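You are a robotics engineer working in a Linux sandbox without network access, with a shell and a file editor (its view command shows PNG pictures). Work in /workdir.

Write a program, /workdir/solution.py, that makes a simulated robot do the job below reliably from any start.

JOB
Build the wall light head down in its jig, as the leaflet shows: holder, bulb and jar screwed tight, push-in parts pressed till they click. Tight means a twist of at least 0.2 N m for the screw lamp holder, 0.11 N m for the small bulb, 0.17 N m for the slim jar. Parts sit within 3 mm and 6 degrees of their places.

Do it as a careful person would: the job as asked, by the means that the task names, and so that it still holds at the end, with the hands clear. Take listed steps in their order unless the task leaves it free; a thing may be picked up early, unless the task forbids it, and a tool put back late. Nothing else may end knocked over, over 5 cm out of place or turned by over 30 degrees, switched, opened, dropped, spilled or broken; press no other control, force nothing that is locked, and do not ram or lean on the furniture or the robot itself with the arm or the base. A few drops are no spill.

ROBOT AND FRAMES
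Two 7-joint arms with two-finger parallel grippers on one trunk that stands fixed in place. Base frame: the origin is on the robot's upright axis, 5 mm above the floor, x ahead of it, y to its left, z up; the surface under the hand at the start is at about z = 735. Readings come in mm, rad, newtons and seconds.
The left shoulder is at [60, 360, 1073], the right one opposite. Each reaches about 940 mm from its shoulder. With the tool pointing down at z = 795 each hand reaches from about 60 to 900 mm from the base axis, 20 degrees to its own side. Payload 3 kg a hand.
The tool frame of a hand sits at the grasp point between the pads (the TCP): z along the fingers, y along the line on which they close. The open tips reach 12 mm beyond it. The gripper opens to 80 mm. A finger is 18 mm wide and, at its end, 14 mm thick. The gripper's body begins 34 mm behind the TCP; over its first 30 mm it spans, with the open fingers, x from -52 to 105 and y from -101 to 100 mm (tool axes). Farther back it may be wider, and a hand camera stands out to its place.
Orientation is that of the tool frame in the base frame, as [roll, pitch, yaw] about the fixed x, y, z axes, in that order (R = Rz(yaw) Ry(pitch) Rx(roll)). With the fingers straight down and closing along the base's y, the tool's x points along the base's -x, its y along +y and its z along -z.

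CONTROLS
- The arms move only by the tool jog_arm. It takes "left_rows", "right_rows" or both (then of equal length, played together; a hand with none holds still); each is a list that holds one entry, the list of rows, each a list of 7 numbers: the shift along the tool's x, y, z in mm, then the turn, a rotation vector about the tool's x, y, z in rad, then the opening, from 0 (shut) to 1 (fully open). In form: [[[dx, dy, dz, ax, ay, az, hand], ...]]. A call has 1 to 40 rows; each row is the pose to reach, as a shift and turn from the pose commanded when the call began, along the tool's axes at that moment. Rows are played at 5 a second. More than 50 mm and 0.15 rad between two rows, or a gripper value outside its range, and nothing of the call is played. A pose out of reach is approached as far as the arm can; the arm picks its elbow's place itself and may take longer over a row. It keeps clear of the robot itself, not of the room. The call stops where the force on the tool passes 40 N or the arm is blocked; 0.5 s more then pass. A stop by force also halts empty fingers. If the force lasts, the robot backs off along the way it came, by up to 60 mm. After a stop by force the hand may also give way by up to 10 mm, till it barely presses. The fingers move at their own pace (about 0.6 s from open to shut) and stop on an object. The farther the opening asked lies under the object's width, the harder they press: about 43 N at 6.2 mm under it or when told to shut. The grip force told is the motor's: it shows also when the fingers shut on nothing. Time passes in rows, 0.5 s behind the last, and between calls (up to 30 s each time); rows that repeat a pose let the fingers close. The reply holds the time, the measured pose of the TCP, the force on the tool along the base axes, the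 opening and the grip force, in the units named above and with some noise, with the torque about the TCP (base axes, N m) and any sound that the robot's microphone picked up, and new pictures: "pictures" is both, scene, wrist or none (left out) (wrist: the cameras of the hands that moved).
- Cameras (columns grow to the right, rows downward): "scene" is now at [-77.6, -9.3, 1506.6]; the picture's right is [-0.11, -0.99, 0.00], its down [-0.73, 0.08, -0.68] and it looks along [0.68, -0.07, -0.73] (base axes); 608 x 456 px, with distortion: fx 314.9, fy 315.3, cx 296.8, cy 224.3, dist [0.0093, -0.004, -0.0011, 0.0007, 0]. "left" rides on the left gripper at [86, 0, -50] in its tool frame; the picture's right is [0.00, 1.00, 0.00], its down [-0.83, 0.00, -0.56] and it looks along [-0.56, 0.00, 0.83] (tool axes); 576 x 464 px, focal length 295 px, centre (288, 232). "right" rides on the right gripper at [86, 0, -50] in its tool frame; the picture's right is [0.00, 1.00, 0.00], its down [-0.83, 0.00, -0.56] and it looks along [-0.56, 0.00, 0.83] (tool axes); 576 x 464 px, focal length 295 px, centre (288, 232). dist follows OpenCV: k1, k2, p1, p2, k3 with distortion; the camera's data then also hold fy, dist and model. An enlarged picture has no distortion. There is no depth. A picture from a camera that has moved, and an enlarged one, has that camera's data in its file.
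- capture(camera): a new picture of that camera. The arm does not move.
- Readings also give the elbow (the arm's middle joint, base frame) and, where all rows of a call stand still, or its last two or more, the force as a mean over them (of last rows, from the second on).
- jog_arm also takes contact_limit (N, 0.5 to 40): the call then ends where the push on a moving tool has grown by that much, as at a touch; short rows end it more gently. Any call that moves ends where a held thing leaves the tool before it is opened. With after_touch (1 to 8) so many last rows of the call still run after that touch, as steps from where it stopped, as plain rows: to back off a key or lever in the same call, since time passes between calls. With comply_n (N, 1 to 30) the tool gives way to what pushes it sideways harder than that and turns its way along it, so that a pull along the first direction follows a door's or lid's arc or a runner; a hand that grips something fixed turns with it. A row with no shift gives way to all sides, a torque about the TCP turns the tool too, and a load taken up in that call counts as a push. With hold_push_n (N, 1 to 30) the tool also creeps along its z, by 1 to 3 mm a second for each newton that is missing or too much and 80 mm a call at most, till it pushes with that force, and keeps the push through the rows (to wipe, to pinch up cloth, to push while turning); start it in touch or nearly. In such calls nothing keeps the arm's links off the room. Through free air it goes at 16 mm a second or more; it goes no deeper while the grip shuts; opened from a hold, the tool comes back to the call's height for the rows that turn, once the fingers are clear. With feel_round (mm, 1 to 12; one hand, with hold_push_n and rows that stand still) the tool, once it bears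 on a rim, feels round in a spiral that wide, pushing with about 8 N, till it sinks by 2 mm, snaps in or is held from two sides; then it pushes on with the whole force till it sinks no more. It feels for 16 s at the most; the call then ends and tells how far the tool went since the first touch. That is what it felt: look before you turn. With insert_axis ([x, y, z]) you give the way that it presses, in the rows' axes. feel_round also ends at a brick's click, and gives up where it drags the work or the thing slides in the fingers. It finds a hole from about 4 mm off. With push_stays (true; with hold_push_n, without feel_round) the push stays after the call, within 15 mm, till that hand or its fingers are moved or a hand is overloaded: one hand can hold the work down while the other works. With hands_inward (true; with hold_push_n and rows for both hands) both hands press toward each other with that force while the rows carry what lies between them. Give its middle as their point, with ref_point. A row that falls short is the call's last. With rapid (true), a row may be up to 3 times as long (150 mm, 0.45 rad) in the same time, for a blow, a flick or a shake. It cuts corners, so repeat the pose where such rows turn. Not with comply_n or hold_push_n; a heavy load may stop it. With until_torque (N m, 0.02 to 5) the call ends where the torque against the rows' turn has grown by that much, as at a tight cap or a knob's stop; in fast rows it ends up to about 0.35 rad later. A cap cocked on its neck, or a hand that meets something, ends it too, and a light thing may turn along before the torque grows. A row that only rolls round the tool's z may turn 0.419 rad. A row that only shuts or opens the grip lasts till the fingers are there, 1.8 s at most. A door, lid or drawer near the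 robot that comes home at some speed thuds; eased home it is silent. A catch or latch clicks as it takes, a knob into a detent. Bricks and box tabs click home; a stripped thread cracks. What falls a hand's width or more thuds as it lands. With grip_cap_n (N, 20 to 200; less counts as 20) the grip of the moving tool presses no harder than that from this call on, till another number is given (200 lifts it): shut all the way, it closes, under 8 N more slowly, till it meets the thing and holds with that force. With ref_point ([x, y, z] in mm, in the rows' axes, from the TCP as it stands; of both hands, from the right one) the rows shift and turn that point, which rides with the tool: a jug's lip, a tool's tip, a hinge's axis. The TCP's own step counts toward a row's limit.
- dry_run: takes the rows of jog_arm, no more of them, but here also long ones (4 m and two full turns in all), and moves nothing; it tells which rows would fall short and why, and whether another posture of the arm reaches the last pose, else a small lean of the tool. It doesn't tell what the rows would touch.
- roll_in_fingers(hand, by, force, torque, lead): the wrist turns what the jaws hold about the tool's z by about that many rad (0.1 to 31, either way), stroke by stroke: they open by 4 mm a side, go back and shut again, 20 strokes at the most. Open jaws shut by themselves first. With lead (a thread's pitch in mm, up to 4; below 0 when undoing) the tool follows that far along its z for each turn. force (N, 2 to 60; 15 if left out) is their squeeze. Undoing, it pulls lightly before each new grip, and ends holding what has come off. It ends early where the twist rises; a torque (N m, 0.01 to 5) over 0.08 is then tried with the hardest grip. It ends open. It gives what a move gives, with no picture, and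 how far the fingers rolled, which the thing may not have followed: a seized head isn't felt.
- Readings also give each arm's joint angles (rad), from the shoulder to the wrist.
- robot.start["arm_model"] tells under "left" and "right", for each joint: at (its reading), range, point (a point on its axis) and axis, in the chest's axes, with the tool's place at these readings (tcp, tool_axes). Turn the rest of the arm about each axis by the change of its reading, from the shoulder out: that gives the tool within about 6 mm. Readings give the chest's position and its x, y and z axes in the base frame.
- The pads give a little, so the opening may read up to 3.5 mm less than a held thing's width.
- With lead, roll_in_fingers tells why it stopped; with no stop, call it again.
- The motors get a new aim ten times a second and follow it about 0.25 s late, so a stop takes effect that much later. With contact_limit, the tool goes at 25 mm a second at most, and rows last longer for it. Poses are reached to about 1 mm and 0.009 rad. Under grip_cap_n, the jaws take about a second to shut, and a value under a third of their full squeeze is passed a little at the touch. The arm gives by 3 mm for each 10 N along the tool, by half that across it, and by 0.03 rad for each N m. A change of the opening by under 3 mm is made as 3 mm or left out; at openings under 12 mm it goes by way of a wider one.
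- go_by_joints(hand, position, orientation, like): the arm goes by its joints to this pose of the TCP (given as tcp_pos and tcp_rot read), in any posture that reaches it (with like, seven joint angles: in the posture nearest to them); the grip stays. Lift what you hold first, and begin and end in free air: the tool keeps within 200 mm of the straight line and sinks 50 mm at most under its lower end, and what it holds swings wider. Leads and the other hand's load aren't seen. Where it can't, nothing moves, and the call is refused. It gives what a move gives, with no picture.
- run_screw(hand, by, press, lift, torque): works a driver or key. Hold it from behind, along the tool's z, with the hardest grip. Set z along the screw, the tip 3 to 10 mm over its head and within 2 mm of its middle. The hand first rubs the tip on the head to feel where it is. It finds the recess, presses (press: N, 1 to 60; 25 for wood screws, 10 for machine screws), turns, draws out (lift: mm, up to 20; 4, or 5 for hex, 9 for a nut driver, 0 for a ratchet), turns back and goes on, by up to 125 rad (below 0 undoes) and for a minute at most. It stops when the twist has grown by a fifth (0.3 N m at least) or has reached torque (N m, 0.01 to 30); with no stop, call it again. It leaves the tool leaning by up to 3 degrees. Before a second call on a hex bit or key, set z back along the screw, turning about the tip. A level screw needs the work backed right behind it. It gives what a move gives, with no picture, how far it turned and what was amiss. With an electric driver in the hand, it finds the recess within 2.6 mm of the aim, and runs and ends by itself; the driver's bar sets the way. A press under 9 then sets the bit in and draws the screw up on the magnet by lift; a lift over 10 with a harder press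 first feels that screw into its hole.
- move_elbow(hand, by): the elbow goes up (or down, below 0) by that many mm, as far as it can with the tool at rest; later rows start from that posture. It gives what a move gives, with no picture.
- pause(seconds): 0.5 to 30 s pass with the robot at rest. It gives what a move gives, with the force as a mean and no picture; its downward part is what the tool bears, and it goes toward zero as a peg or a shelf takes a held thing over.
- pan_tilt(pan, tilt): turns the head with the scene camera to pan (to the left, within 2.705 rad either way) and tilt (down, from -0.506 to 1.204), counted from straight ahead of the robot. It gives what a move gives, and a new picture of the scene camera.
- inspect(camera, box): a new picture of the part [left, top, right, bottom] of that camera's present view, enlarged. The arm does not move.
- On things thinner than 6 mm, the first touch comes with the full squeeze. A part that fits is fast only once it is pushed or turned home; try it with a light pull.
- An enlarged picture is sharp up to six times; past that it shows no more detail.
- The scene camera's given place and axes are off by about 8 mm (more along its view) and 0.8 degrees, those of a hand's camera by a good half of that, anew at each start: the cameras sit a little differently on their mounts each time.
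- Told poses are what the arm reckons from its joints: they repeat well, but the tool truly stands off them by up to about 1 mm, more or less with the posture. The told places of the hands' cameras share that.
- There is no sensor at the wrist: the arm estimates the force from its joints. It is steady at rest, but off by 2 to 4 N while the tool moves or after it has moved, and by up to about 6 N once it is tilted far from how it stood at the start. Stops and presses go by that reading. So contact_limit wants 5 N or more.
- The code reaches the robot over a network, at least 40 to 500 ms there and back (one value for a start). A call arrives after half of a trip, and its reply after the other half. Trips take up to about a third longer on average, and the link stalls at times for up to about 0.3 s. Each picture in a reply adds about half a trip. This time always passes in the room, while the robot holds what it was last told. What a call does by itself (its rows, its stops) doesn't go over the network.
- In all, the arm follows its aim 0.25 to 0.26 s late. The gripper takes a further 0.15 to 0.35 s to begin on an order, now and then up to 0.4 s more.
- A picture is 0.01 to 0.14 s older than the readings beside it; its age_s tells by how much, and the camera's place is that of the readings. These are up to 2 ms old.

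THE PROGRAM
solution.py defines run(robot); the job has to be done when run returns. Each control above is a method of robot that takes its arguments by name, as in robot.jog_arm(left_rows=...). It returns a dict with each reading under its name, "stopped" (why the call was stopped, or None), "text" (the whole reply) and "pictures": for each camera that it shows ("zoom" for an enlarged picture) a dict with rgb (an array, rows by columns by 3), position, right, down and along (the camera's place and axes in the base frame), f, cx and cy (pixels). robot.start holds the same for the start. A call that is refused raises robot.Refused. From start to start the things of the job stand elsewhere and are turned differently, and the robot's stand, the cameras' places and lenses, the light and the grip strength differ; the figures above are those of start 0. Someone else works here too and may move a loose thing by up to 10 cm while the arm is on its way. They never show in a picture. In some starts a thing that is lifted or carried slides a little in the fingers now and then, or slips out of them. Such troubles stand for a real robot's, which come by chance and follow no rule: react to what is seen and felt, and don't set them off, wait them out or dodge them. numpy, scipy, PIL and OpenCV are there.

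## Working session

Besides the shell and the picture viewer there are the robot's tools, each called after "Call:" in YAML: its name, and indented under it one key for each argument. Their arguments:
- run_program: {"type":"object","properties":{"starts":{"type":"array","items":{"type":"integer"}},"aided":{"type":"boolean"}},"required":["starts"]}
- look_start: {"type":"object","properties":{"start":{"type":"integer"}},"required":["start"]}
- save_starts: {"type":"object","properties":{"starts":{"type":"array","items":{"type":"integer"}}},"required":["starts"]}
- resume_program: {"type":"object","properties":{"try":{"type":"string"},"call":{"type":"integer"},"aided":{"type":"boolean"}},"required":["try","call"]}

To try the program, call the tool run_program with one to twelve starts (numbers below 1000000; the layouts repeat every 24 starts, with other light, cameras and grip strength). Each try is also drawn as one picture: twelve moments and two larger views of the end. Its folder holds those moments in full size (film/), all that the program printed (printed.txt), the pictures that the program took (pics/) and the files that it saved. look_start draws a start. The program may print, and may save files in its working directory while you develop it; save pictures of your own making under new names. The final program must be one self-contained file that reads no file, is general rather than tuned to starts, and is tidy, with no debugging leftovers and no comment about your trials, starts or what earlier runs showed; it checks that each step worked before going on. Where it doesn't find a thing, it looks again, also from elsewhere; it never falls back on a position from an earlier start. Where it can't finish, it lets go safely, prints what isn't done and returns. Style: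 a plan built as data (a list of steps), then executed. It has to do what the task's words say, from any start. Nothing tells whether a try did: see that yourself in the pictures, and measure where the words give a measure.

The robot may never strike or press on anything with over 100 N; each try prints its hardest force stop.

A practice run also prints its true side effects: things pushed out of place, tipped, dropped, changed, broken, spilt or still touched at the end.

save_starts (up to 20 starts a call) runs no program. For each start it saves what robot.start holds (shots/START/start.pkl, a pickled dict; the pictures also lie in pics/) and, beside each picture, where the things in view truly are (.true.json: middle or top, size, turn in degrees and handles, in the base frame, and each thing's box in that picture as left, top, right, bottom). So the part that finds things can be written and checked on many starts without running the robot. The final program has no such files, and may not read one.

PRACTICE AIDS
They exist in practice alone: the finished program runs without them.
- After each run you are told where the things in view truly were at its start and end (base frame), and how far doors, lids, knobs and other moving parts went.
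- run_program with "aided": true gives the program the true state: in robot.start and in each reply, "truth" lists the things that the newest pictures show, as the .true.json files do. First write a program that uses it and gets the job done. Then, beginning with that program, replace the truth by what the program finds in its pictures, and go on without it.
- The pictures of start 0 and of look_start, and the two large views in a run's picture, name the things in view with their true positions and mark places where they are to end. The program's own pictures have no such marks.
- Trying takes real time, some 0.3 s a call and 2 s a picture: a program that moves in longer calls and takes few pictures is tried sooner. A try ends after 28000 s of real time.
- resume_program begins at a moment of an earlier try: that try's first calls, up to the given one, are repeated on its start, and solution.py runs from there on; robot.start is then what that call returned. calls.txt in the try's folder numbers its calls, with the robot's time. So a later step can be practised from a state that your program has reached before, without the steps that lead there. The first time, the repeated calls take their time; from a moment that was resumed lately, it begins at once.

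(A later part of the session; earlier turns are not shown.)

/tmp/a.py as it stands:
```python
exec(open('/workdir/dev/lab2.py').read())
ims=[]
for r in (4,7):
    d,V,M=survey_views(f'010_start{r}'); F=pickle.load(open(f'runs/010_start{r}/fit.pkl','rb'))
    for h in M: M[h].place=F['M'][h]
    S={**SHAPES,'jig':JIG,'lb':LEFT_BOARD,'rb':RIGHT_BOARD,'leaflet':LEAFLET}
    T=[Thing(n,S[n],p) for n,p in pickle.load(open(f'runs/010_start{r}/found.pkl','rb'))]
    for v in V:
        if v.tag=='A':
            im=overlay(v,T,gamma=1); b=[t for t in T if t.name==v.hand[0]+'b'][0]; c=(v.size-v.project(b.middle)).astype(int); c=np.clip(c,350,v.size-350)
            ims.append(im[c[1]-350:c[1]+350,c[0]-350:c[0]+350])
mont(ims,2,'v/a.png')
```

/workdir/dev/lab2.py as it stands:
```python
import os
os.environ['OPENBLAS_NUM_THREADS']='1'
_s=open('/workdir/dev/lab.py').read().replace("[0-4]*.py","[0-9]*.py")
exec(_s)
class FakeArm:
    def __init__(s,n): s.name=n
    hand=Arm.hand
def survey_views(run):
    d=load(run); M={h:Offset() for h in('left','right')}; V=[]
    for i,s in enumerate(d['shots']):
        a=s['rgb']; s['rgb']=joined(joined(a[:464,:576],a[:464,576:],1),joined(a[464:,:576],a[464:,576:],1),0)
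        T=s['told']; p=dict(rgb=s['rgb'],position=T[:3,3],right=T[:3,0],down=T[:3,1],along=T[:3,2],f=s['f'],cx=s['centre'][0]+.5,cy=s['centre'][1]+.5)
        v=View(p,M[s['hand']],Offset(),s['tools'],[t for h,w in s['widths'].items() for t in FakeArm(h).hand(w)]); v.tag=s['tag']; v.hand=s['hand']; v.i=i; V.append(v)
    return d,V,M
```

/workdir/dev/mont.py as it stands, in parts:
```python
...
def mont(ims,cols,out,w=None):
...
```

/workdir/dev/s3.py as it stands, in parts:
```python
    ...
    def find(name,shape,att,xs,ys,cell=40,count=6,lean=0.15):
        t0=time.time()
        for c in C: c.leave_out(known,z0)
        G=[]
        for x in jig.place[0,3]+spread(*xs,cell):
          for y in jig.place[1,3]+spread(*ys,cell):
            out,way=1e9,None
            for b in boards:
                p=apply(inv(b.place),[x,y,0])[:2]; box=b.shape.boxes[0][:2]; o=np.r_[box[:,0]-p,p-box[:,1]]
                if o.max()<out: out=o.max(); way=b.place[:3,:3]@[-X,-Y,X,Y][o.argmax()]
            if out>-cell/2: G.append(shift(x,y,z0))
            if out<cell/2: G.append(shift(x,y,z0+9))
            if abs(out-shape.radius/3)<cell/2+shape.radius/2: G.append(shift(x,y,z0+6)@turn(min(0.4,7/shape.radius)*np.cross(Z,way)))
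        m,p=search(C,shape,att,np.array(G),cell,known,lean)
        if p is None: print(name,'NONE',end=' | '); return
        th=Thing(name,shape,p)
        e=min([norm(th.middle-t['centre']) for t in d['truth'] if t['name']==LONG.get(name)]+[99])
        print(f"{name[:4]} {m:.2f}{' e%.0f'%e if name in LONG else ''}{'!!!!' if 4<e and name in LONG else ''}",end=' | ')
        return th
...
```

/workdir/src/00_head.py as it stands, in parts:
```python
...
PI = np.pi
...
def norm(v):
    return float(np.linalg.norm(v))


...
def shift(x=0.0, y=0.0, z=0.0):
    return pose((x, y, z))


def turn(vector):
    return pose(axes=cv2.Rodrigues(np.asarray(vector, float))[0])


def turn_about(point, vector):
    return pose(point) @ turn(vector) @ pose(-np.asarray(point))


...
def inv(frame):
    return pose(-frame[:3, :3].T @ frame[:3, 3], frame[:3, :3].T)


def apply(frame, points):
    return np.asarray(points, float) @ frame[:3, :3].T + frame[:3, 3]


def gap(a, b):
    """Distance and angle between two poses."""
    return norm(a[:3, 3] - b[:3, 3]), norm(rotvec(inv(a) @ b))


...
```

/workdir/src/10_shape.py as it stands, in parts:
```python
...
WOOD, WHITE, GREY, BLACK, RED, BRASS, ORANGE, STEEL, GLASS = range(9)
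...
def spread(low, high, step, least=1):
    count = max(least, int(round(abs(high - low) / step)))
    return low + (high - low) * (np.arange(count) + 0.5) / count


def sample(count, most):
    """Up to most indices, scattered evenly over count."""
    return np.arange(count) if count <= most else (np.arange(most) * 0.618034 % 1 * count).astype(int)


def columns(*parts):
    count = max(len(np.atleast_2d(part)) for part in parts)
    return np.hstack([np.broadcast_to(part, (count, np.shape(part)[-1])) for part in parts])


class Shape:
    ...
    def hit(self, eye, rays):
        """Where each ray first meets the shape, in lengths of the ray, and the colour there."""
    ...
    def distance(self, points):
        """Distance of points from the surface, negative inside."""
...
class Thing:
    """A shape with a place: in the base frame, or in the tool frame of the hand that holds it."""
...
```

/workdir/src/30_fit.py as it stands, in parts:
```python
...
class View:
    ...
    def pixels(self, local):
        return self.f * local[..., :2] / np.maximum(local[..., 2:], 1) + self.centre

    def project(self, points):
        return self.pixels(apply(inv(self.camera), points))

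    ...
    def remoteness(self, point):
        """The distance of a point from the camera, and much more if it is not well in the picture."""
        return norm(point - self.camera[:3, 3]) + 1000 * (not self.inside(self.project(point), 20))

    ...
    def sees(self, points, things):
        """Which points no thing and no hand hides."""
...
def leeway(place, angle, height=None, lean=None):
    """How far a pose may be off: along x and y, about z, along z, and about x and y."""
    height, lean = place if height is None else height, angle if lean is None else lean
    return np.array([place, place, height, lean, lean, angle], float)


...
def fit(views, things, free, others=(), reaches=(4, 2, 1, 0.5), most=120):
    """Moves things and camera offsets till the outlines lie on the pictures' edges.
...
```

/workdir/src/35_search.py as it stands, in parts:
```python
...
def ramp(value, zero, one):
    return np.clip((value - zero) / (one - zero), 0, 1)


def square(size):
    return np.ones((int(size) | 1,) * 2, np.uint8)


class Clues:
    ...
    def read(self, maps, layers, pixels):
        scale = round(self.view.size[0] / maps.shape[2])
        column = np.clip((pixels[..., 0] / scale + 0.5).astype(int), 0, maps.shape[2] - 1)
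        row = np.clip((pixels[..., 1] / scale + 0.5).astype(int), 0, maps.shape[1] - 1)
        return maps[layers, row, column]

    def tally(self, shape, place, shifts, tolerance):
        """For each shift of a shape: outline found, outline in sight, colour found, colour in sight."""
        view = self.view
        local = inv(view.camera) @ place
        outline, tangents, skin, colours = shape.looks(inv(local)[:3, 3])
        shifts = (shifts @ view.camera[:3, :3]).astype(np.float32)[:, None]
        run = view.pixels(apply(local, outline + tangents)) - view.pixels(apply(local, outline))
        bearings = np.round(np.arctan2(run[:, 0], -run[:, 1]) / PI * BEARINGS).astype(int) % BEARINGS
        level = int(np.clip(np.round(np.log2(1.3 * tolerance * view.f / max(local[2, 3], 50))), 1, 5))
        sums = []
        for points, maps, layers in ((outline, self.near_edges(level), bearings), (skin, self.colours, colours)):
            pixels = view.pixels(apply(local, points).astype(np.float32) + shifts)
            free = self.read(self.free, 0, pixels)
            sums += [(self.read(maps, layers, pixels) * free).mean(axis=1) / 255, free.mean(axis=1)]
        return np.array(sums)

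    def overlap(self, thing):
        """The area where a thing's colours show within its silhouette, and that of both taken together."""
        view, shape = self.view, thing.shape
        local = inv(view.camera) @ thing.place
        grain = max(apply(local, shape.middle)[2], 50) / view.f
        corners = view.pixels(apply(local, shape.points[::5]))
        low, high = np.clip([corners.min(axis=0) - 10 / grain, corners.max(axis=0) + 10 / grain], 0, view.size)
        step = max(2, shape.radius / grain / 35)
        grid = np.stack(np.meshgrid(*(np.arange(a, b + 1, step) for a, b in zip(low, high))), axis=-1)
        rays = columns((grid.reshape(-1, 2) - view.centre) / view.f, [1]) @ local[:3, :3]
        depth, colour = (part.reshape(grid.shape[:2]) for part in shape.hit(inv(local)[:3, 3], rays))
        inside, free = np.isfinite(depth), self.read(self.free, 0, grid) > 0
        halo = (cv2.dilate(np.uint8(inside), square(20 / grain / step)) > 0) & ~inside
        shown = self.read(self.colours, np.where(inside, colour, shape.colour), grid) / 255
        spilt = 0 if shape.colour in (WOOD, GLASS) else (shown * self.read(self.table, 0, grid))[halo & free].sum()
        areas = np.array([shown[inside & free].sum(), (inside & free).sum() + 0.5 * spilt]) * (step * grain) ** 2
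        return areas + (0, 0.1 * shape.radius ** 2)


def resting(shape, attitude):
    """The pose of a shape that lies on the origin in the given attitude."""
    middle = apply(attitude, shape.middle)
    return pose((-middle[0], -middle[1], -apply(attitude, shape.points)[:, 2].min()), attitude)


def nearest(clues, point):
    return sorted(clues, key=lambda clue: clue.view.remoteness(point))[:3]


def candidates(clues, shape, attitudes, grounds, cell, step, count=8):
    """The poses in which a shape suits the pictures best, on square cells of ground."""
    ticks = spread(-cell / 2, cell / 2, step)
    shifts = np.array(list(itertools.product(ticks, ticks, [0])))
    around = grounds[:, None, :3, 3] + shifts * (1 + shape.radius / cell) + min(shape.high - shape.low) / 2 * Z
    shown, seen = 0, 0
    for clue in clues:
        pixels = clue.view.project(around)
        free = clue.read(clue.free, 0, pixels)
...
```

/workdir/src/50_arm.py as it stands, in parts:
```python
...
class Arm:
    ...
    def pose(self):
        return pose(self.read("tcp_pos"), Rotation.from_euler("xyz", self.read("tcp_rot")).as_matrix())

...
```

View /workdir/v/a.png

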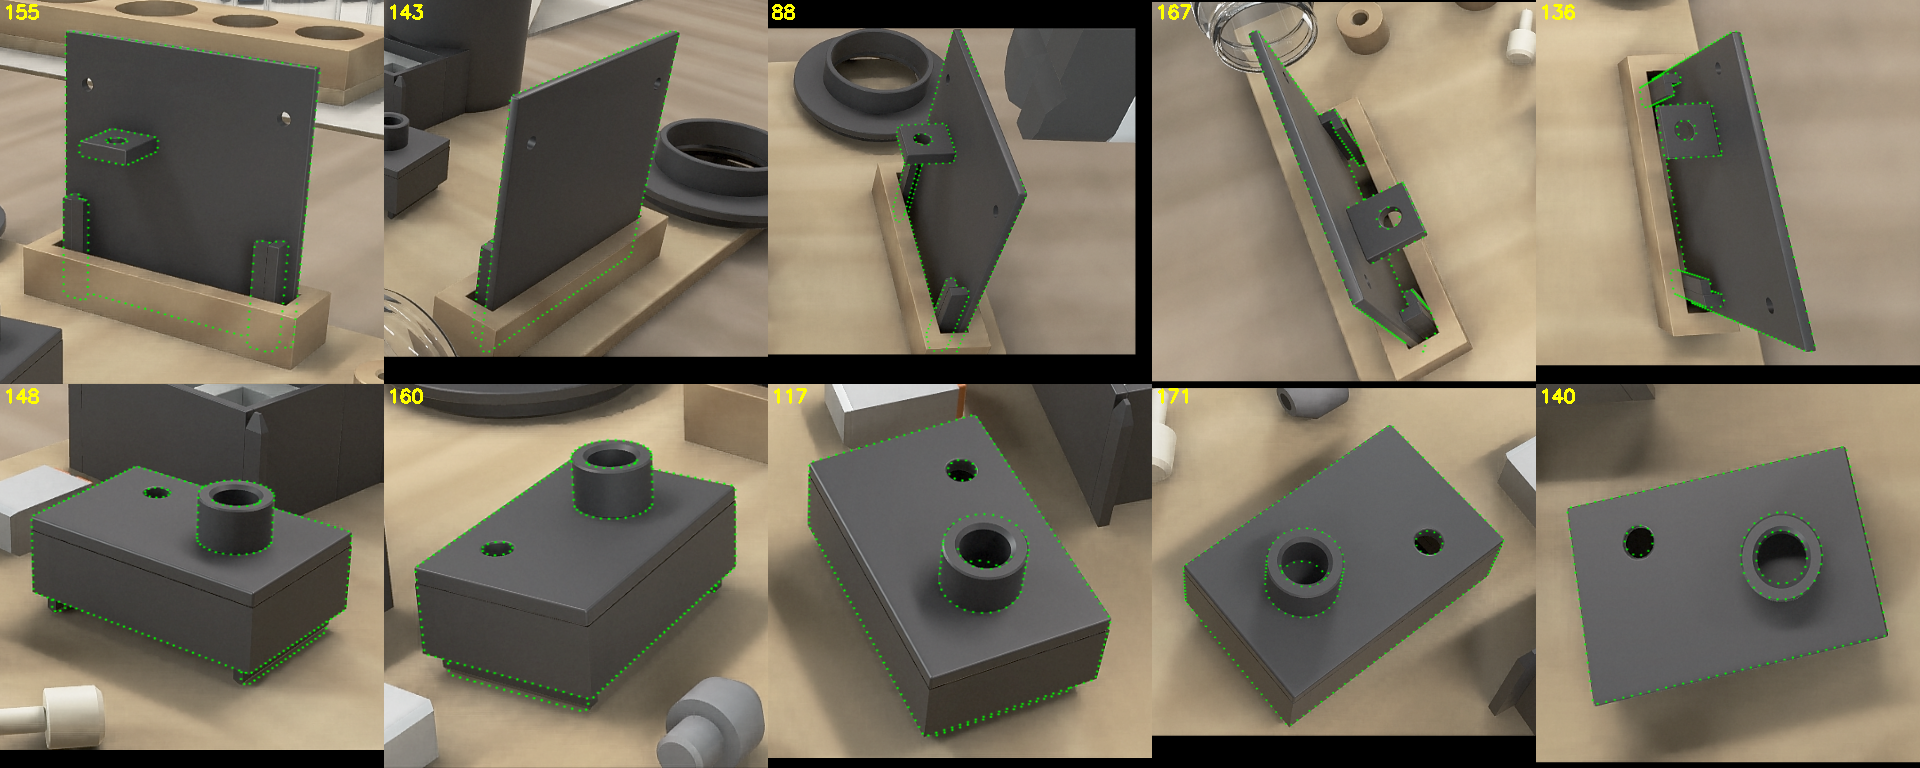

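```bash
cd /workdir && python3 - <<'E'
s=open('/workdir/src/35_search.py').read()
a=s.index("    def overlap(self"); b=s.index("def resting(")
s=s[:a]+'''    def overlap(self, thing, others):
        """The area where a thing's colours show within its silhouette, and that of both taken together."""
        view, shape = self.view, thing.shape
        local = inv(view.camera) @ thing.place
        grain = max(apply(local, shape.middle)[2], 50) / view.f
        corners = view.pixels(apply(local, shape.points[::5]))
        low, high = np.clip([corners.min(axis=0) - 10 / grain, corners.max(axis=0) + 10 / grain], 0, view.size)
        step = max(2, shape.radius / grain / 30)
        grid = np.stack(np.meshgrid(*(np.arange(a, b + 1, step) for a, b in zip(low, high))), axis=-1)
        eye, rays = inv(local)[:3, 3], columns((grid.reshape(-1, 2) - view.centre) / view.f, [1]) @ local[:3, :3]
        depth, colour = shape.hit(eye, rays)
        inside = np.isfinite(depth)
        halo = cv2.dilate(np.uint8(inside).reshape(grid.shape[:2]), square(20 / grain / step)).ravel() > inside
        inside[inside] = view.sees(apply(thing.place, eye + rays[inside] * depth[inside, None]), others)
        within, around = grid.reshape(-1, 2)[inside], grid.reshape(-1, 2)[halo & (shape.colour not in (WOOD, GLASS))]
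        shown = self.read(self.colours, colour[inside], within) / 255
        areas = np.array([shown.sum(), len(shown) + 0.5 * self.loose(shape.colour, around).sum()])
        return areas * (step * grain) ** 2 + (0, 0.1 * shape.radius ** 2)


'''+s[b:]
s=s.replace('''    def tally(self''','''    def loose(self, colour, pixels):
        """How far pixels on the table show a colour that no known thing accounts for."""
        return self.read(self.colours, colour, pixels) / 255 * self.read(self.free & self.table, 0, pixels)

    def tally(self''')
a=s.index("def candidates(")
s=s[:a]+'''def sunk(thing, others):
    """How deep a thing would reach into the others."""
    points = apply(thing.place, thing.shape.points[sample(len(thing.shape.points), 400)])
    return max([0] + [-other.shape.distance(apply(inv(other.place), points)).min() for other in others
                      if norm(other.middle - thing.middle) < other.shape.radius + thing.shape.radius])


def candidates(clues, shape, attitudes, grounds, cell, step):
    """Poses in which a shape suits the pictures, on square cells of ground: the best first, no two alike."""
    ticks = spread(-cell / 2, cell / 2, step)
    shifts = np.array(list(itertools.product(ticks, ticks, [0])))
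    around = grounds[:, None, :3, 3] + shifts * (1 + shape.radius / cell) + min(shape.high - shape.low) / 2 * Z
    shown = sum(clue.loose(shape.colour, clue.view.project(around)) for clue in clues)
    seen = sum(clue.read(clue.free, 0, clue.view.project(around)) for clue in clues)
    places = []
    for attitude in attitudes:
        same_all_round = not len(shape.boxes) and abs(attitude[2, 2]) > 0.99
        yaws = [0] if same_all_round else spread(0, 2 * PI, 1.6 * step / shape.radius)
        places += [turn(yaw * Z) @ resting(shape, attitude) for yaw in yaws]
    found = []
    for ground in grounds[(shown > 0.5 * seen + 0.2).sum(axis=1) > 2]:
        near = nearest(clues, ground[:3, 3])
        for place in ground @ np.array(places):
            outline, outline_seen, colour, colour_seen = sum(clue.tally(shape, place, shifts, 0.7 * step)
                                                             for clue in near)
            merit = outline / (outline_seen + 0.3) * (0.3 + colour / (colour_seen + 0.3))
            found.append((merit.max(), pose(shifts[merit.argmax()]) @ place))
    given = []
    for _, place in sorted(found, key=lambda entry: -entry[0])[:400]:
        middle = place @ pose(shape.middle)
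        if all(norm((middle - other)[:3, 3]) > 3 * step or gap(middle, other)[1] > 0.5 for other in given):
            given.append(middle)
            yield place


def search(clues, shape, attitudes, grounds, cell, others, lean, hints=()):
    """The merit, from 0 to 1, and the pose of the likeliest place of a shape."""
    step = max(3.0, shape.radius / 11)

    def judged(place):
        thing = Thing("guess", shape, place)
        near = nearest(clues, thing.middle)
        share, = fit([clue.view for clue in near], [thing], {thing: leeway(step, 0.15, 4, lean)}, others,
                     reaches=np.geomspace(1.3 * step, 1.3, 5))
        common, whole = sum(clue.overlap(thing, others) for clue in near)
        return share ** 0.6 * (common / whole) ** 1.5 * ramp(sunk(thing, others), 7, 2.5), thing.place

    free = (place for place in candidates(clues, shape, attitudes, grounds, cell, step)
            if shape.colour != GLASS or sunk(Thing("guess", shape, shift(z=3) @ place), others) < 2.5)
    tried = [judged(place) for place in [*hints, *itertools.islice(free, 10)]]
    chance = np.random.default_rng(0)
    for flip in (0, 0, 0, 1, 1, 0, 0, 0) if tried else ():
        place = max(tried, key=lambda entry: entry[0])[1]
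        nudge = chance.normal(size=6) * leeway(0.4 * step, 0.06, 2, lean / 2)
        change = turn_about(apply(place, shape.skin[:, :3].mean(axis=0)), PI * Z if flip else nudge[3:])
        tried.append(judged(pose(nudge[:3]) @ change @ place))
    return max(tried, key=lambda entry: entry[0], default=(0.0, None))
'''
open('/workdir/src/35_search.py','w').write(s)
s=open('/workdir/dev/s3.py').read()
s=s.replace("m,p=search(C,shape,att,np.array(G),cell,known,lean)","""G=np.array(G); px=[c.view.project(G[:,:3,3]) for c in C]
        G=G[sum(c.view.inside(p)*(c.read(c.table,0,p)-0.5) for c,p in zip(C,px))>0]
        m,p=search(C,shape,att,G,cell,known+boards,lean)""")
open('/workdir/dev/s3.py','w').write(s)
E
(python3 dev/s3.py 0 1 2 > /tmp/o1 2>&1 &  python3 dev/s3.py 7 10 11 > /tmp/o2 2>&1; wait); cat /tmp/o1 /tmp/o2; sed -i 's/for r in (4,7)/for r in (0,10)/; s/v.tag==.A.:/v.tag in "AB" and v.hand=="right":/' /tmp/a.py; python3 /tmp/a.py
```

```text
== 0 clues 0.8s lb 0.32 | rb 0.39 | leaf 0.58 | hood 0.75 e2 | pipe 0.59 e2 | disc 0.73 e2 | disc 0.71 e1 | plat 0.59 e2 | coll 0.65 e1 | cove 0.69 e2 | lid 0.33 e3 | slee 0.63 e2 | bulb 0.45 e1 | hold 0.70 e2 | spac 0.62 e2 | conn 0.53 e2 | conn 0.28 e1 | grom 0.59 | pin 0.64 | jar 0.34 e99!!!! | 87 s
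== 1 clues 0.6s lb 0.40 | rb 0.41 | leaf 0.57 | hood 0.76 e2 | pipe 0.55 e2 | disc 0.78 e2 | disc 0.75 e1 | plat 0.53 e1 | coll 0.67 e2 | cove 0.67 e1 | lid 0.75 e1 | slee 0.67 e2 | bulb 0.62 e1 | hold 0.80 e1 | spac 0.51 e2 | conn 0.58 e1 | conn 0.55 e3 | grom 0.59 | pin 0.45 | jar 0.47 e77!!!! | 86 s
== 2 clues 0.5s lb 0.34 | rb 0.40 | leaf 0.61 | hood 0.75 e2 | pipe 0.54 e2 | disc 0.76 e2 | disc 0.68 e2 | plat 0.58 e2 | coll 0.64 e1 | cove 0.64 e1 | lid 0.59 e2 | slee 0.70 e1 | bulb 0.63 e0 | hold 0.75 e1 | spac 0.53 e2 | conn 0.55 e2 | conn 0.52 e1 | grom 0.53 | pin 0.43 | jar 0.40 e2 | 85 s
== 7 clues 0.9s lb 0.25 | rb 0.46 | leaf 0.46 | hood 0.63 e3 | pipe 0.53 e2 | disc 0.78 e2 | disc 0.75 e4 | plat 0.37 e99!!!! | coll 0.65 e1 | cove 0.67 e2 | lid 0.64 e2 | slee 0.65 e2 | bulb 0.24 e95!!!! | hold 0.23 e99!!!! | spac 0.55 e2 | conn 0.62 e2 | conn 0.29 e1 | grom 0.68 | pin 0.50 | jar 0.58 e2 | 96 s
== 10 clues 0.7s lb 0.27 | rb 0.42 | leaf 0.53 | hood 0.78 e2 | pipe 0.52 e1 | disc 0.80 e3 | disc 0.79 e2 | plat 0.46 e1 | coll 0.58 e1 | cove 0.62 e1 | lid 0.71 e4 | slee 0.69 e2 | bulb 0.61 e2 | hold 0.71 e2 | spac 0.62 e2 | conn 0.49 e2 | conn 0.45 e1 | grom 0.53 | pin 0.41 | jar 0.25 e1 | 97 s
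== 11 clues 0.5s lb 0.32 | rb 0.36 | leaf 0.62 | hood 0.77 e1 | pipe 0.65 e1 | disc 0.74 e1 | disc 0.73 e2 | plat 0.69 e1 | coll 0.70 e1 | cove 0.75 e2 | lid 0.53 e3 | slee 0.71 e2 | bulb 0.70 e1 | hold 0.71 e2 | spac 0.63 e2 | conn 0.46 e1 | conn 0.45 e1 | grom 0.29 | pin 0.56 | jar 0.54 e1 | 80 s
```

View /workdir/v/a.png

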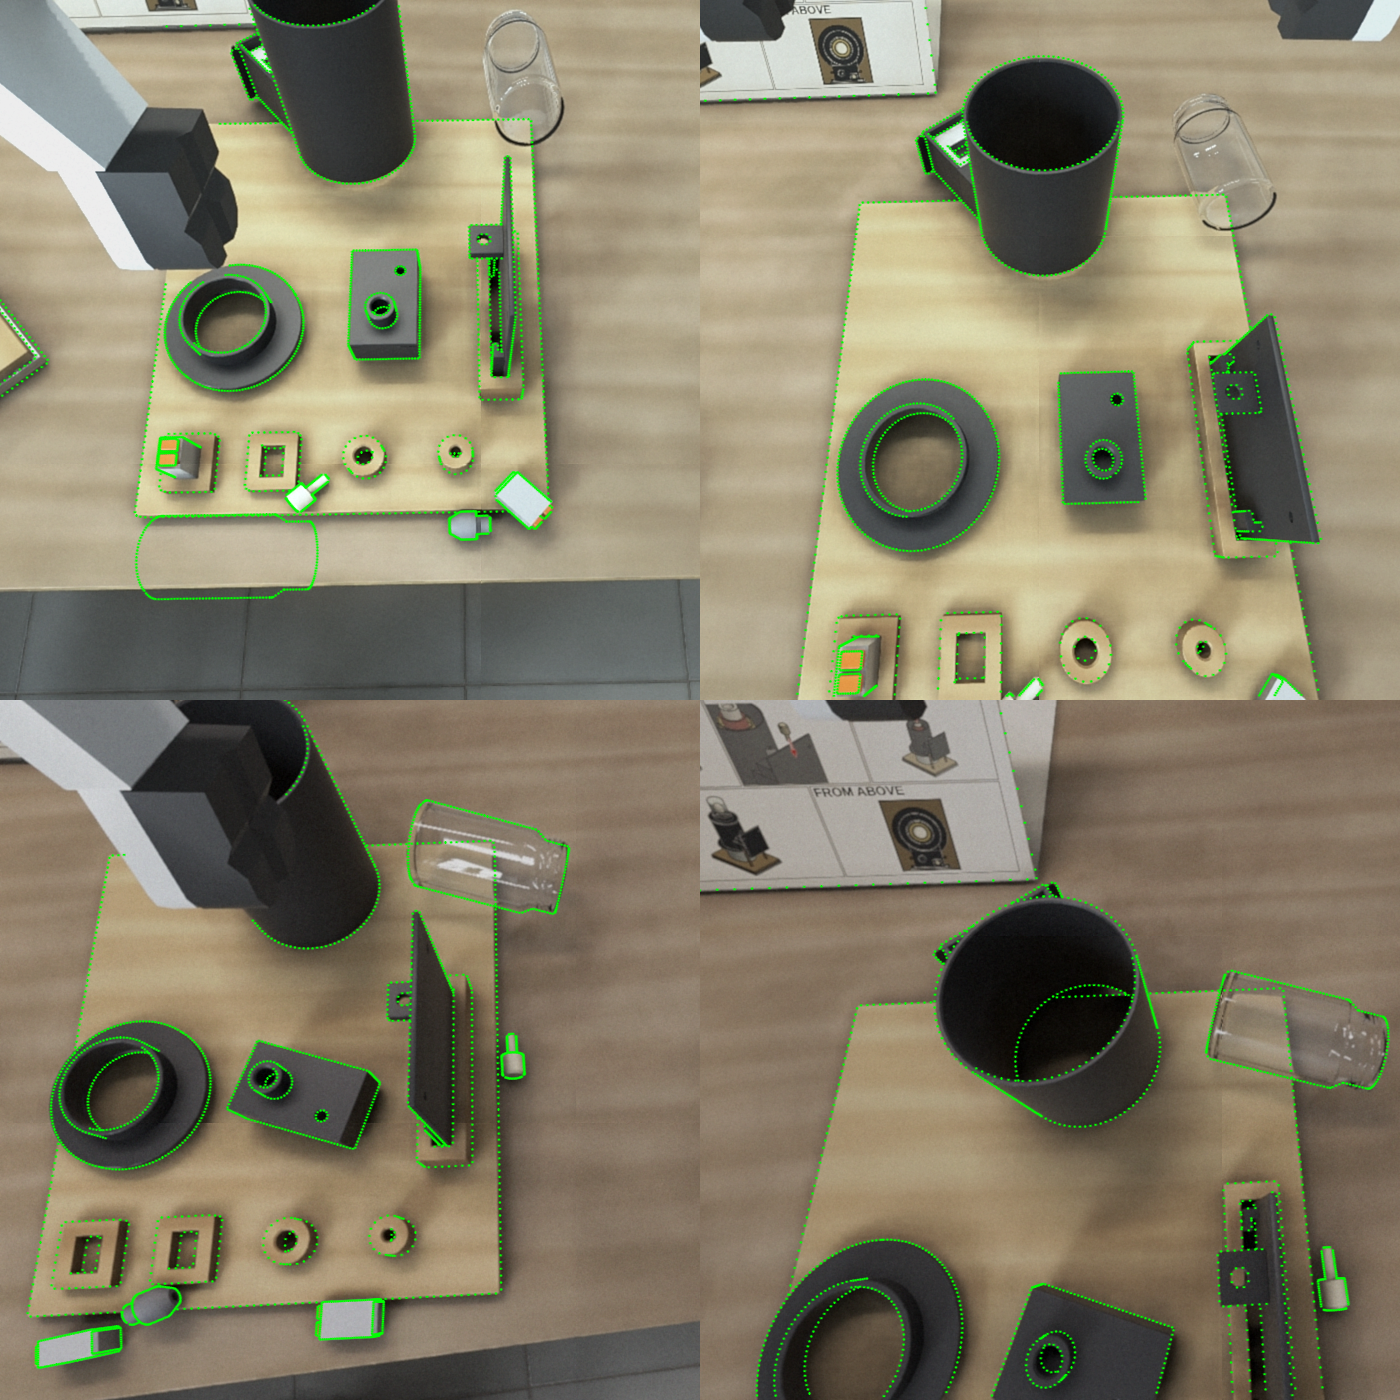

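```bash
cd /workdir && cat > /tmp/b.py <<'E'
exec(open('/workdir/dev/lab2.py').read())
rows=[[],[],[]]
for r in (0,1,2,3,9,10,5,7):
    d,V,M=survey_views(f'010_start{r}'); c=np.array([t['centre'] for t in d['truth'] if t['name']=='slim jar'][0])
    v=sorted([v for v in V if v.tag in 'AB'],key=lambda v:v.remoteness(c))[0]
    l=np.log(v.rgb.astype('f4')+8); g=l.mean(2)
    w=cv2.GaussianBlur(l[...,0]-l[...,2],(0,0),2); w-=np.median(w[w>0.12])
    dog=np.abs(cv2.GaussianBlur(g,(0,0),1.0)-cv2.medianBlur(np.uint8(np.clip(cv2.GaussianBlur(g,(0,0),1.0)-2.8,0,2.8)*90),9)/90-2.8)
    print(r,np.median(dog).round(4),end=' ')
    p=v.project(c); A=np.array([[1,0,120-p[0]],[0,1,120-p[1]]]).round()
    cr=lambda a:cv2.warpAffine(np.uint8(np.clip(a,0,255)),A,(240,240))
    rows[0].append(cr(v.rgb[...,::-1])); rows[1].append(cr(100-w*700)); rows[2].append(cr(dog*3000))
mont(sum(rows,[]),8,'v/a.png')
E
python3 /tmp/b.py
```

```text
0 0.0069 1 0.0066 2 0.0066 3 0.0062 9 0.0066 10 0.0077 5 0.0065 7 0.0069 
```

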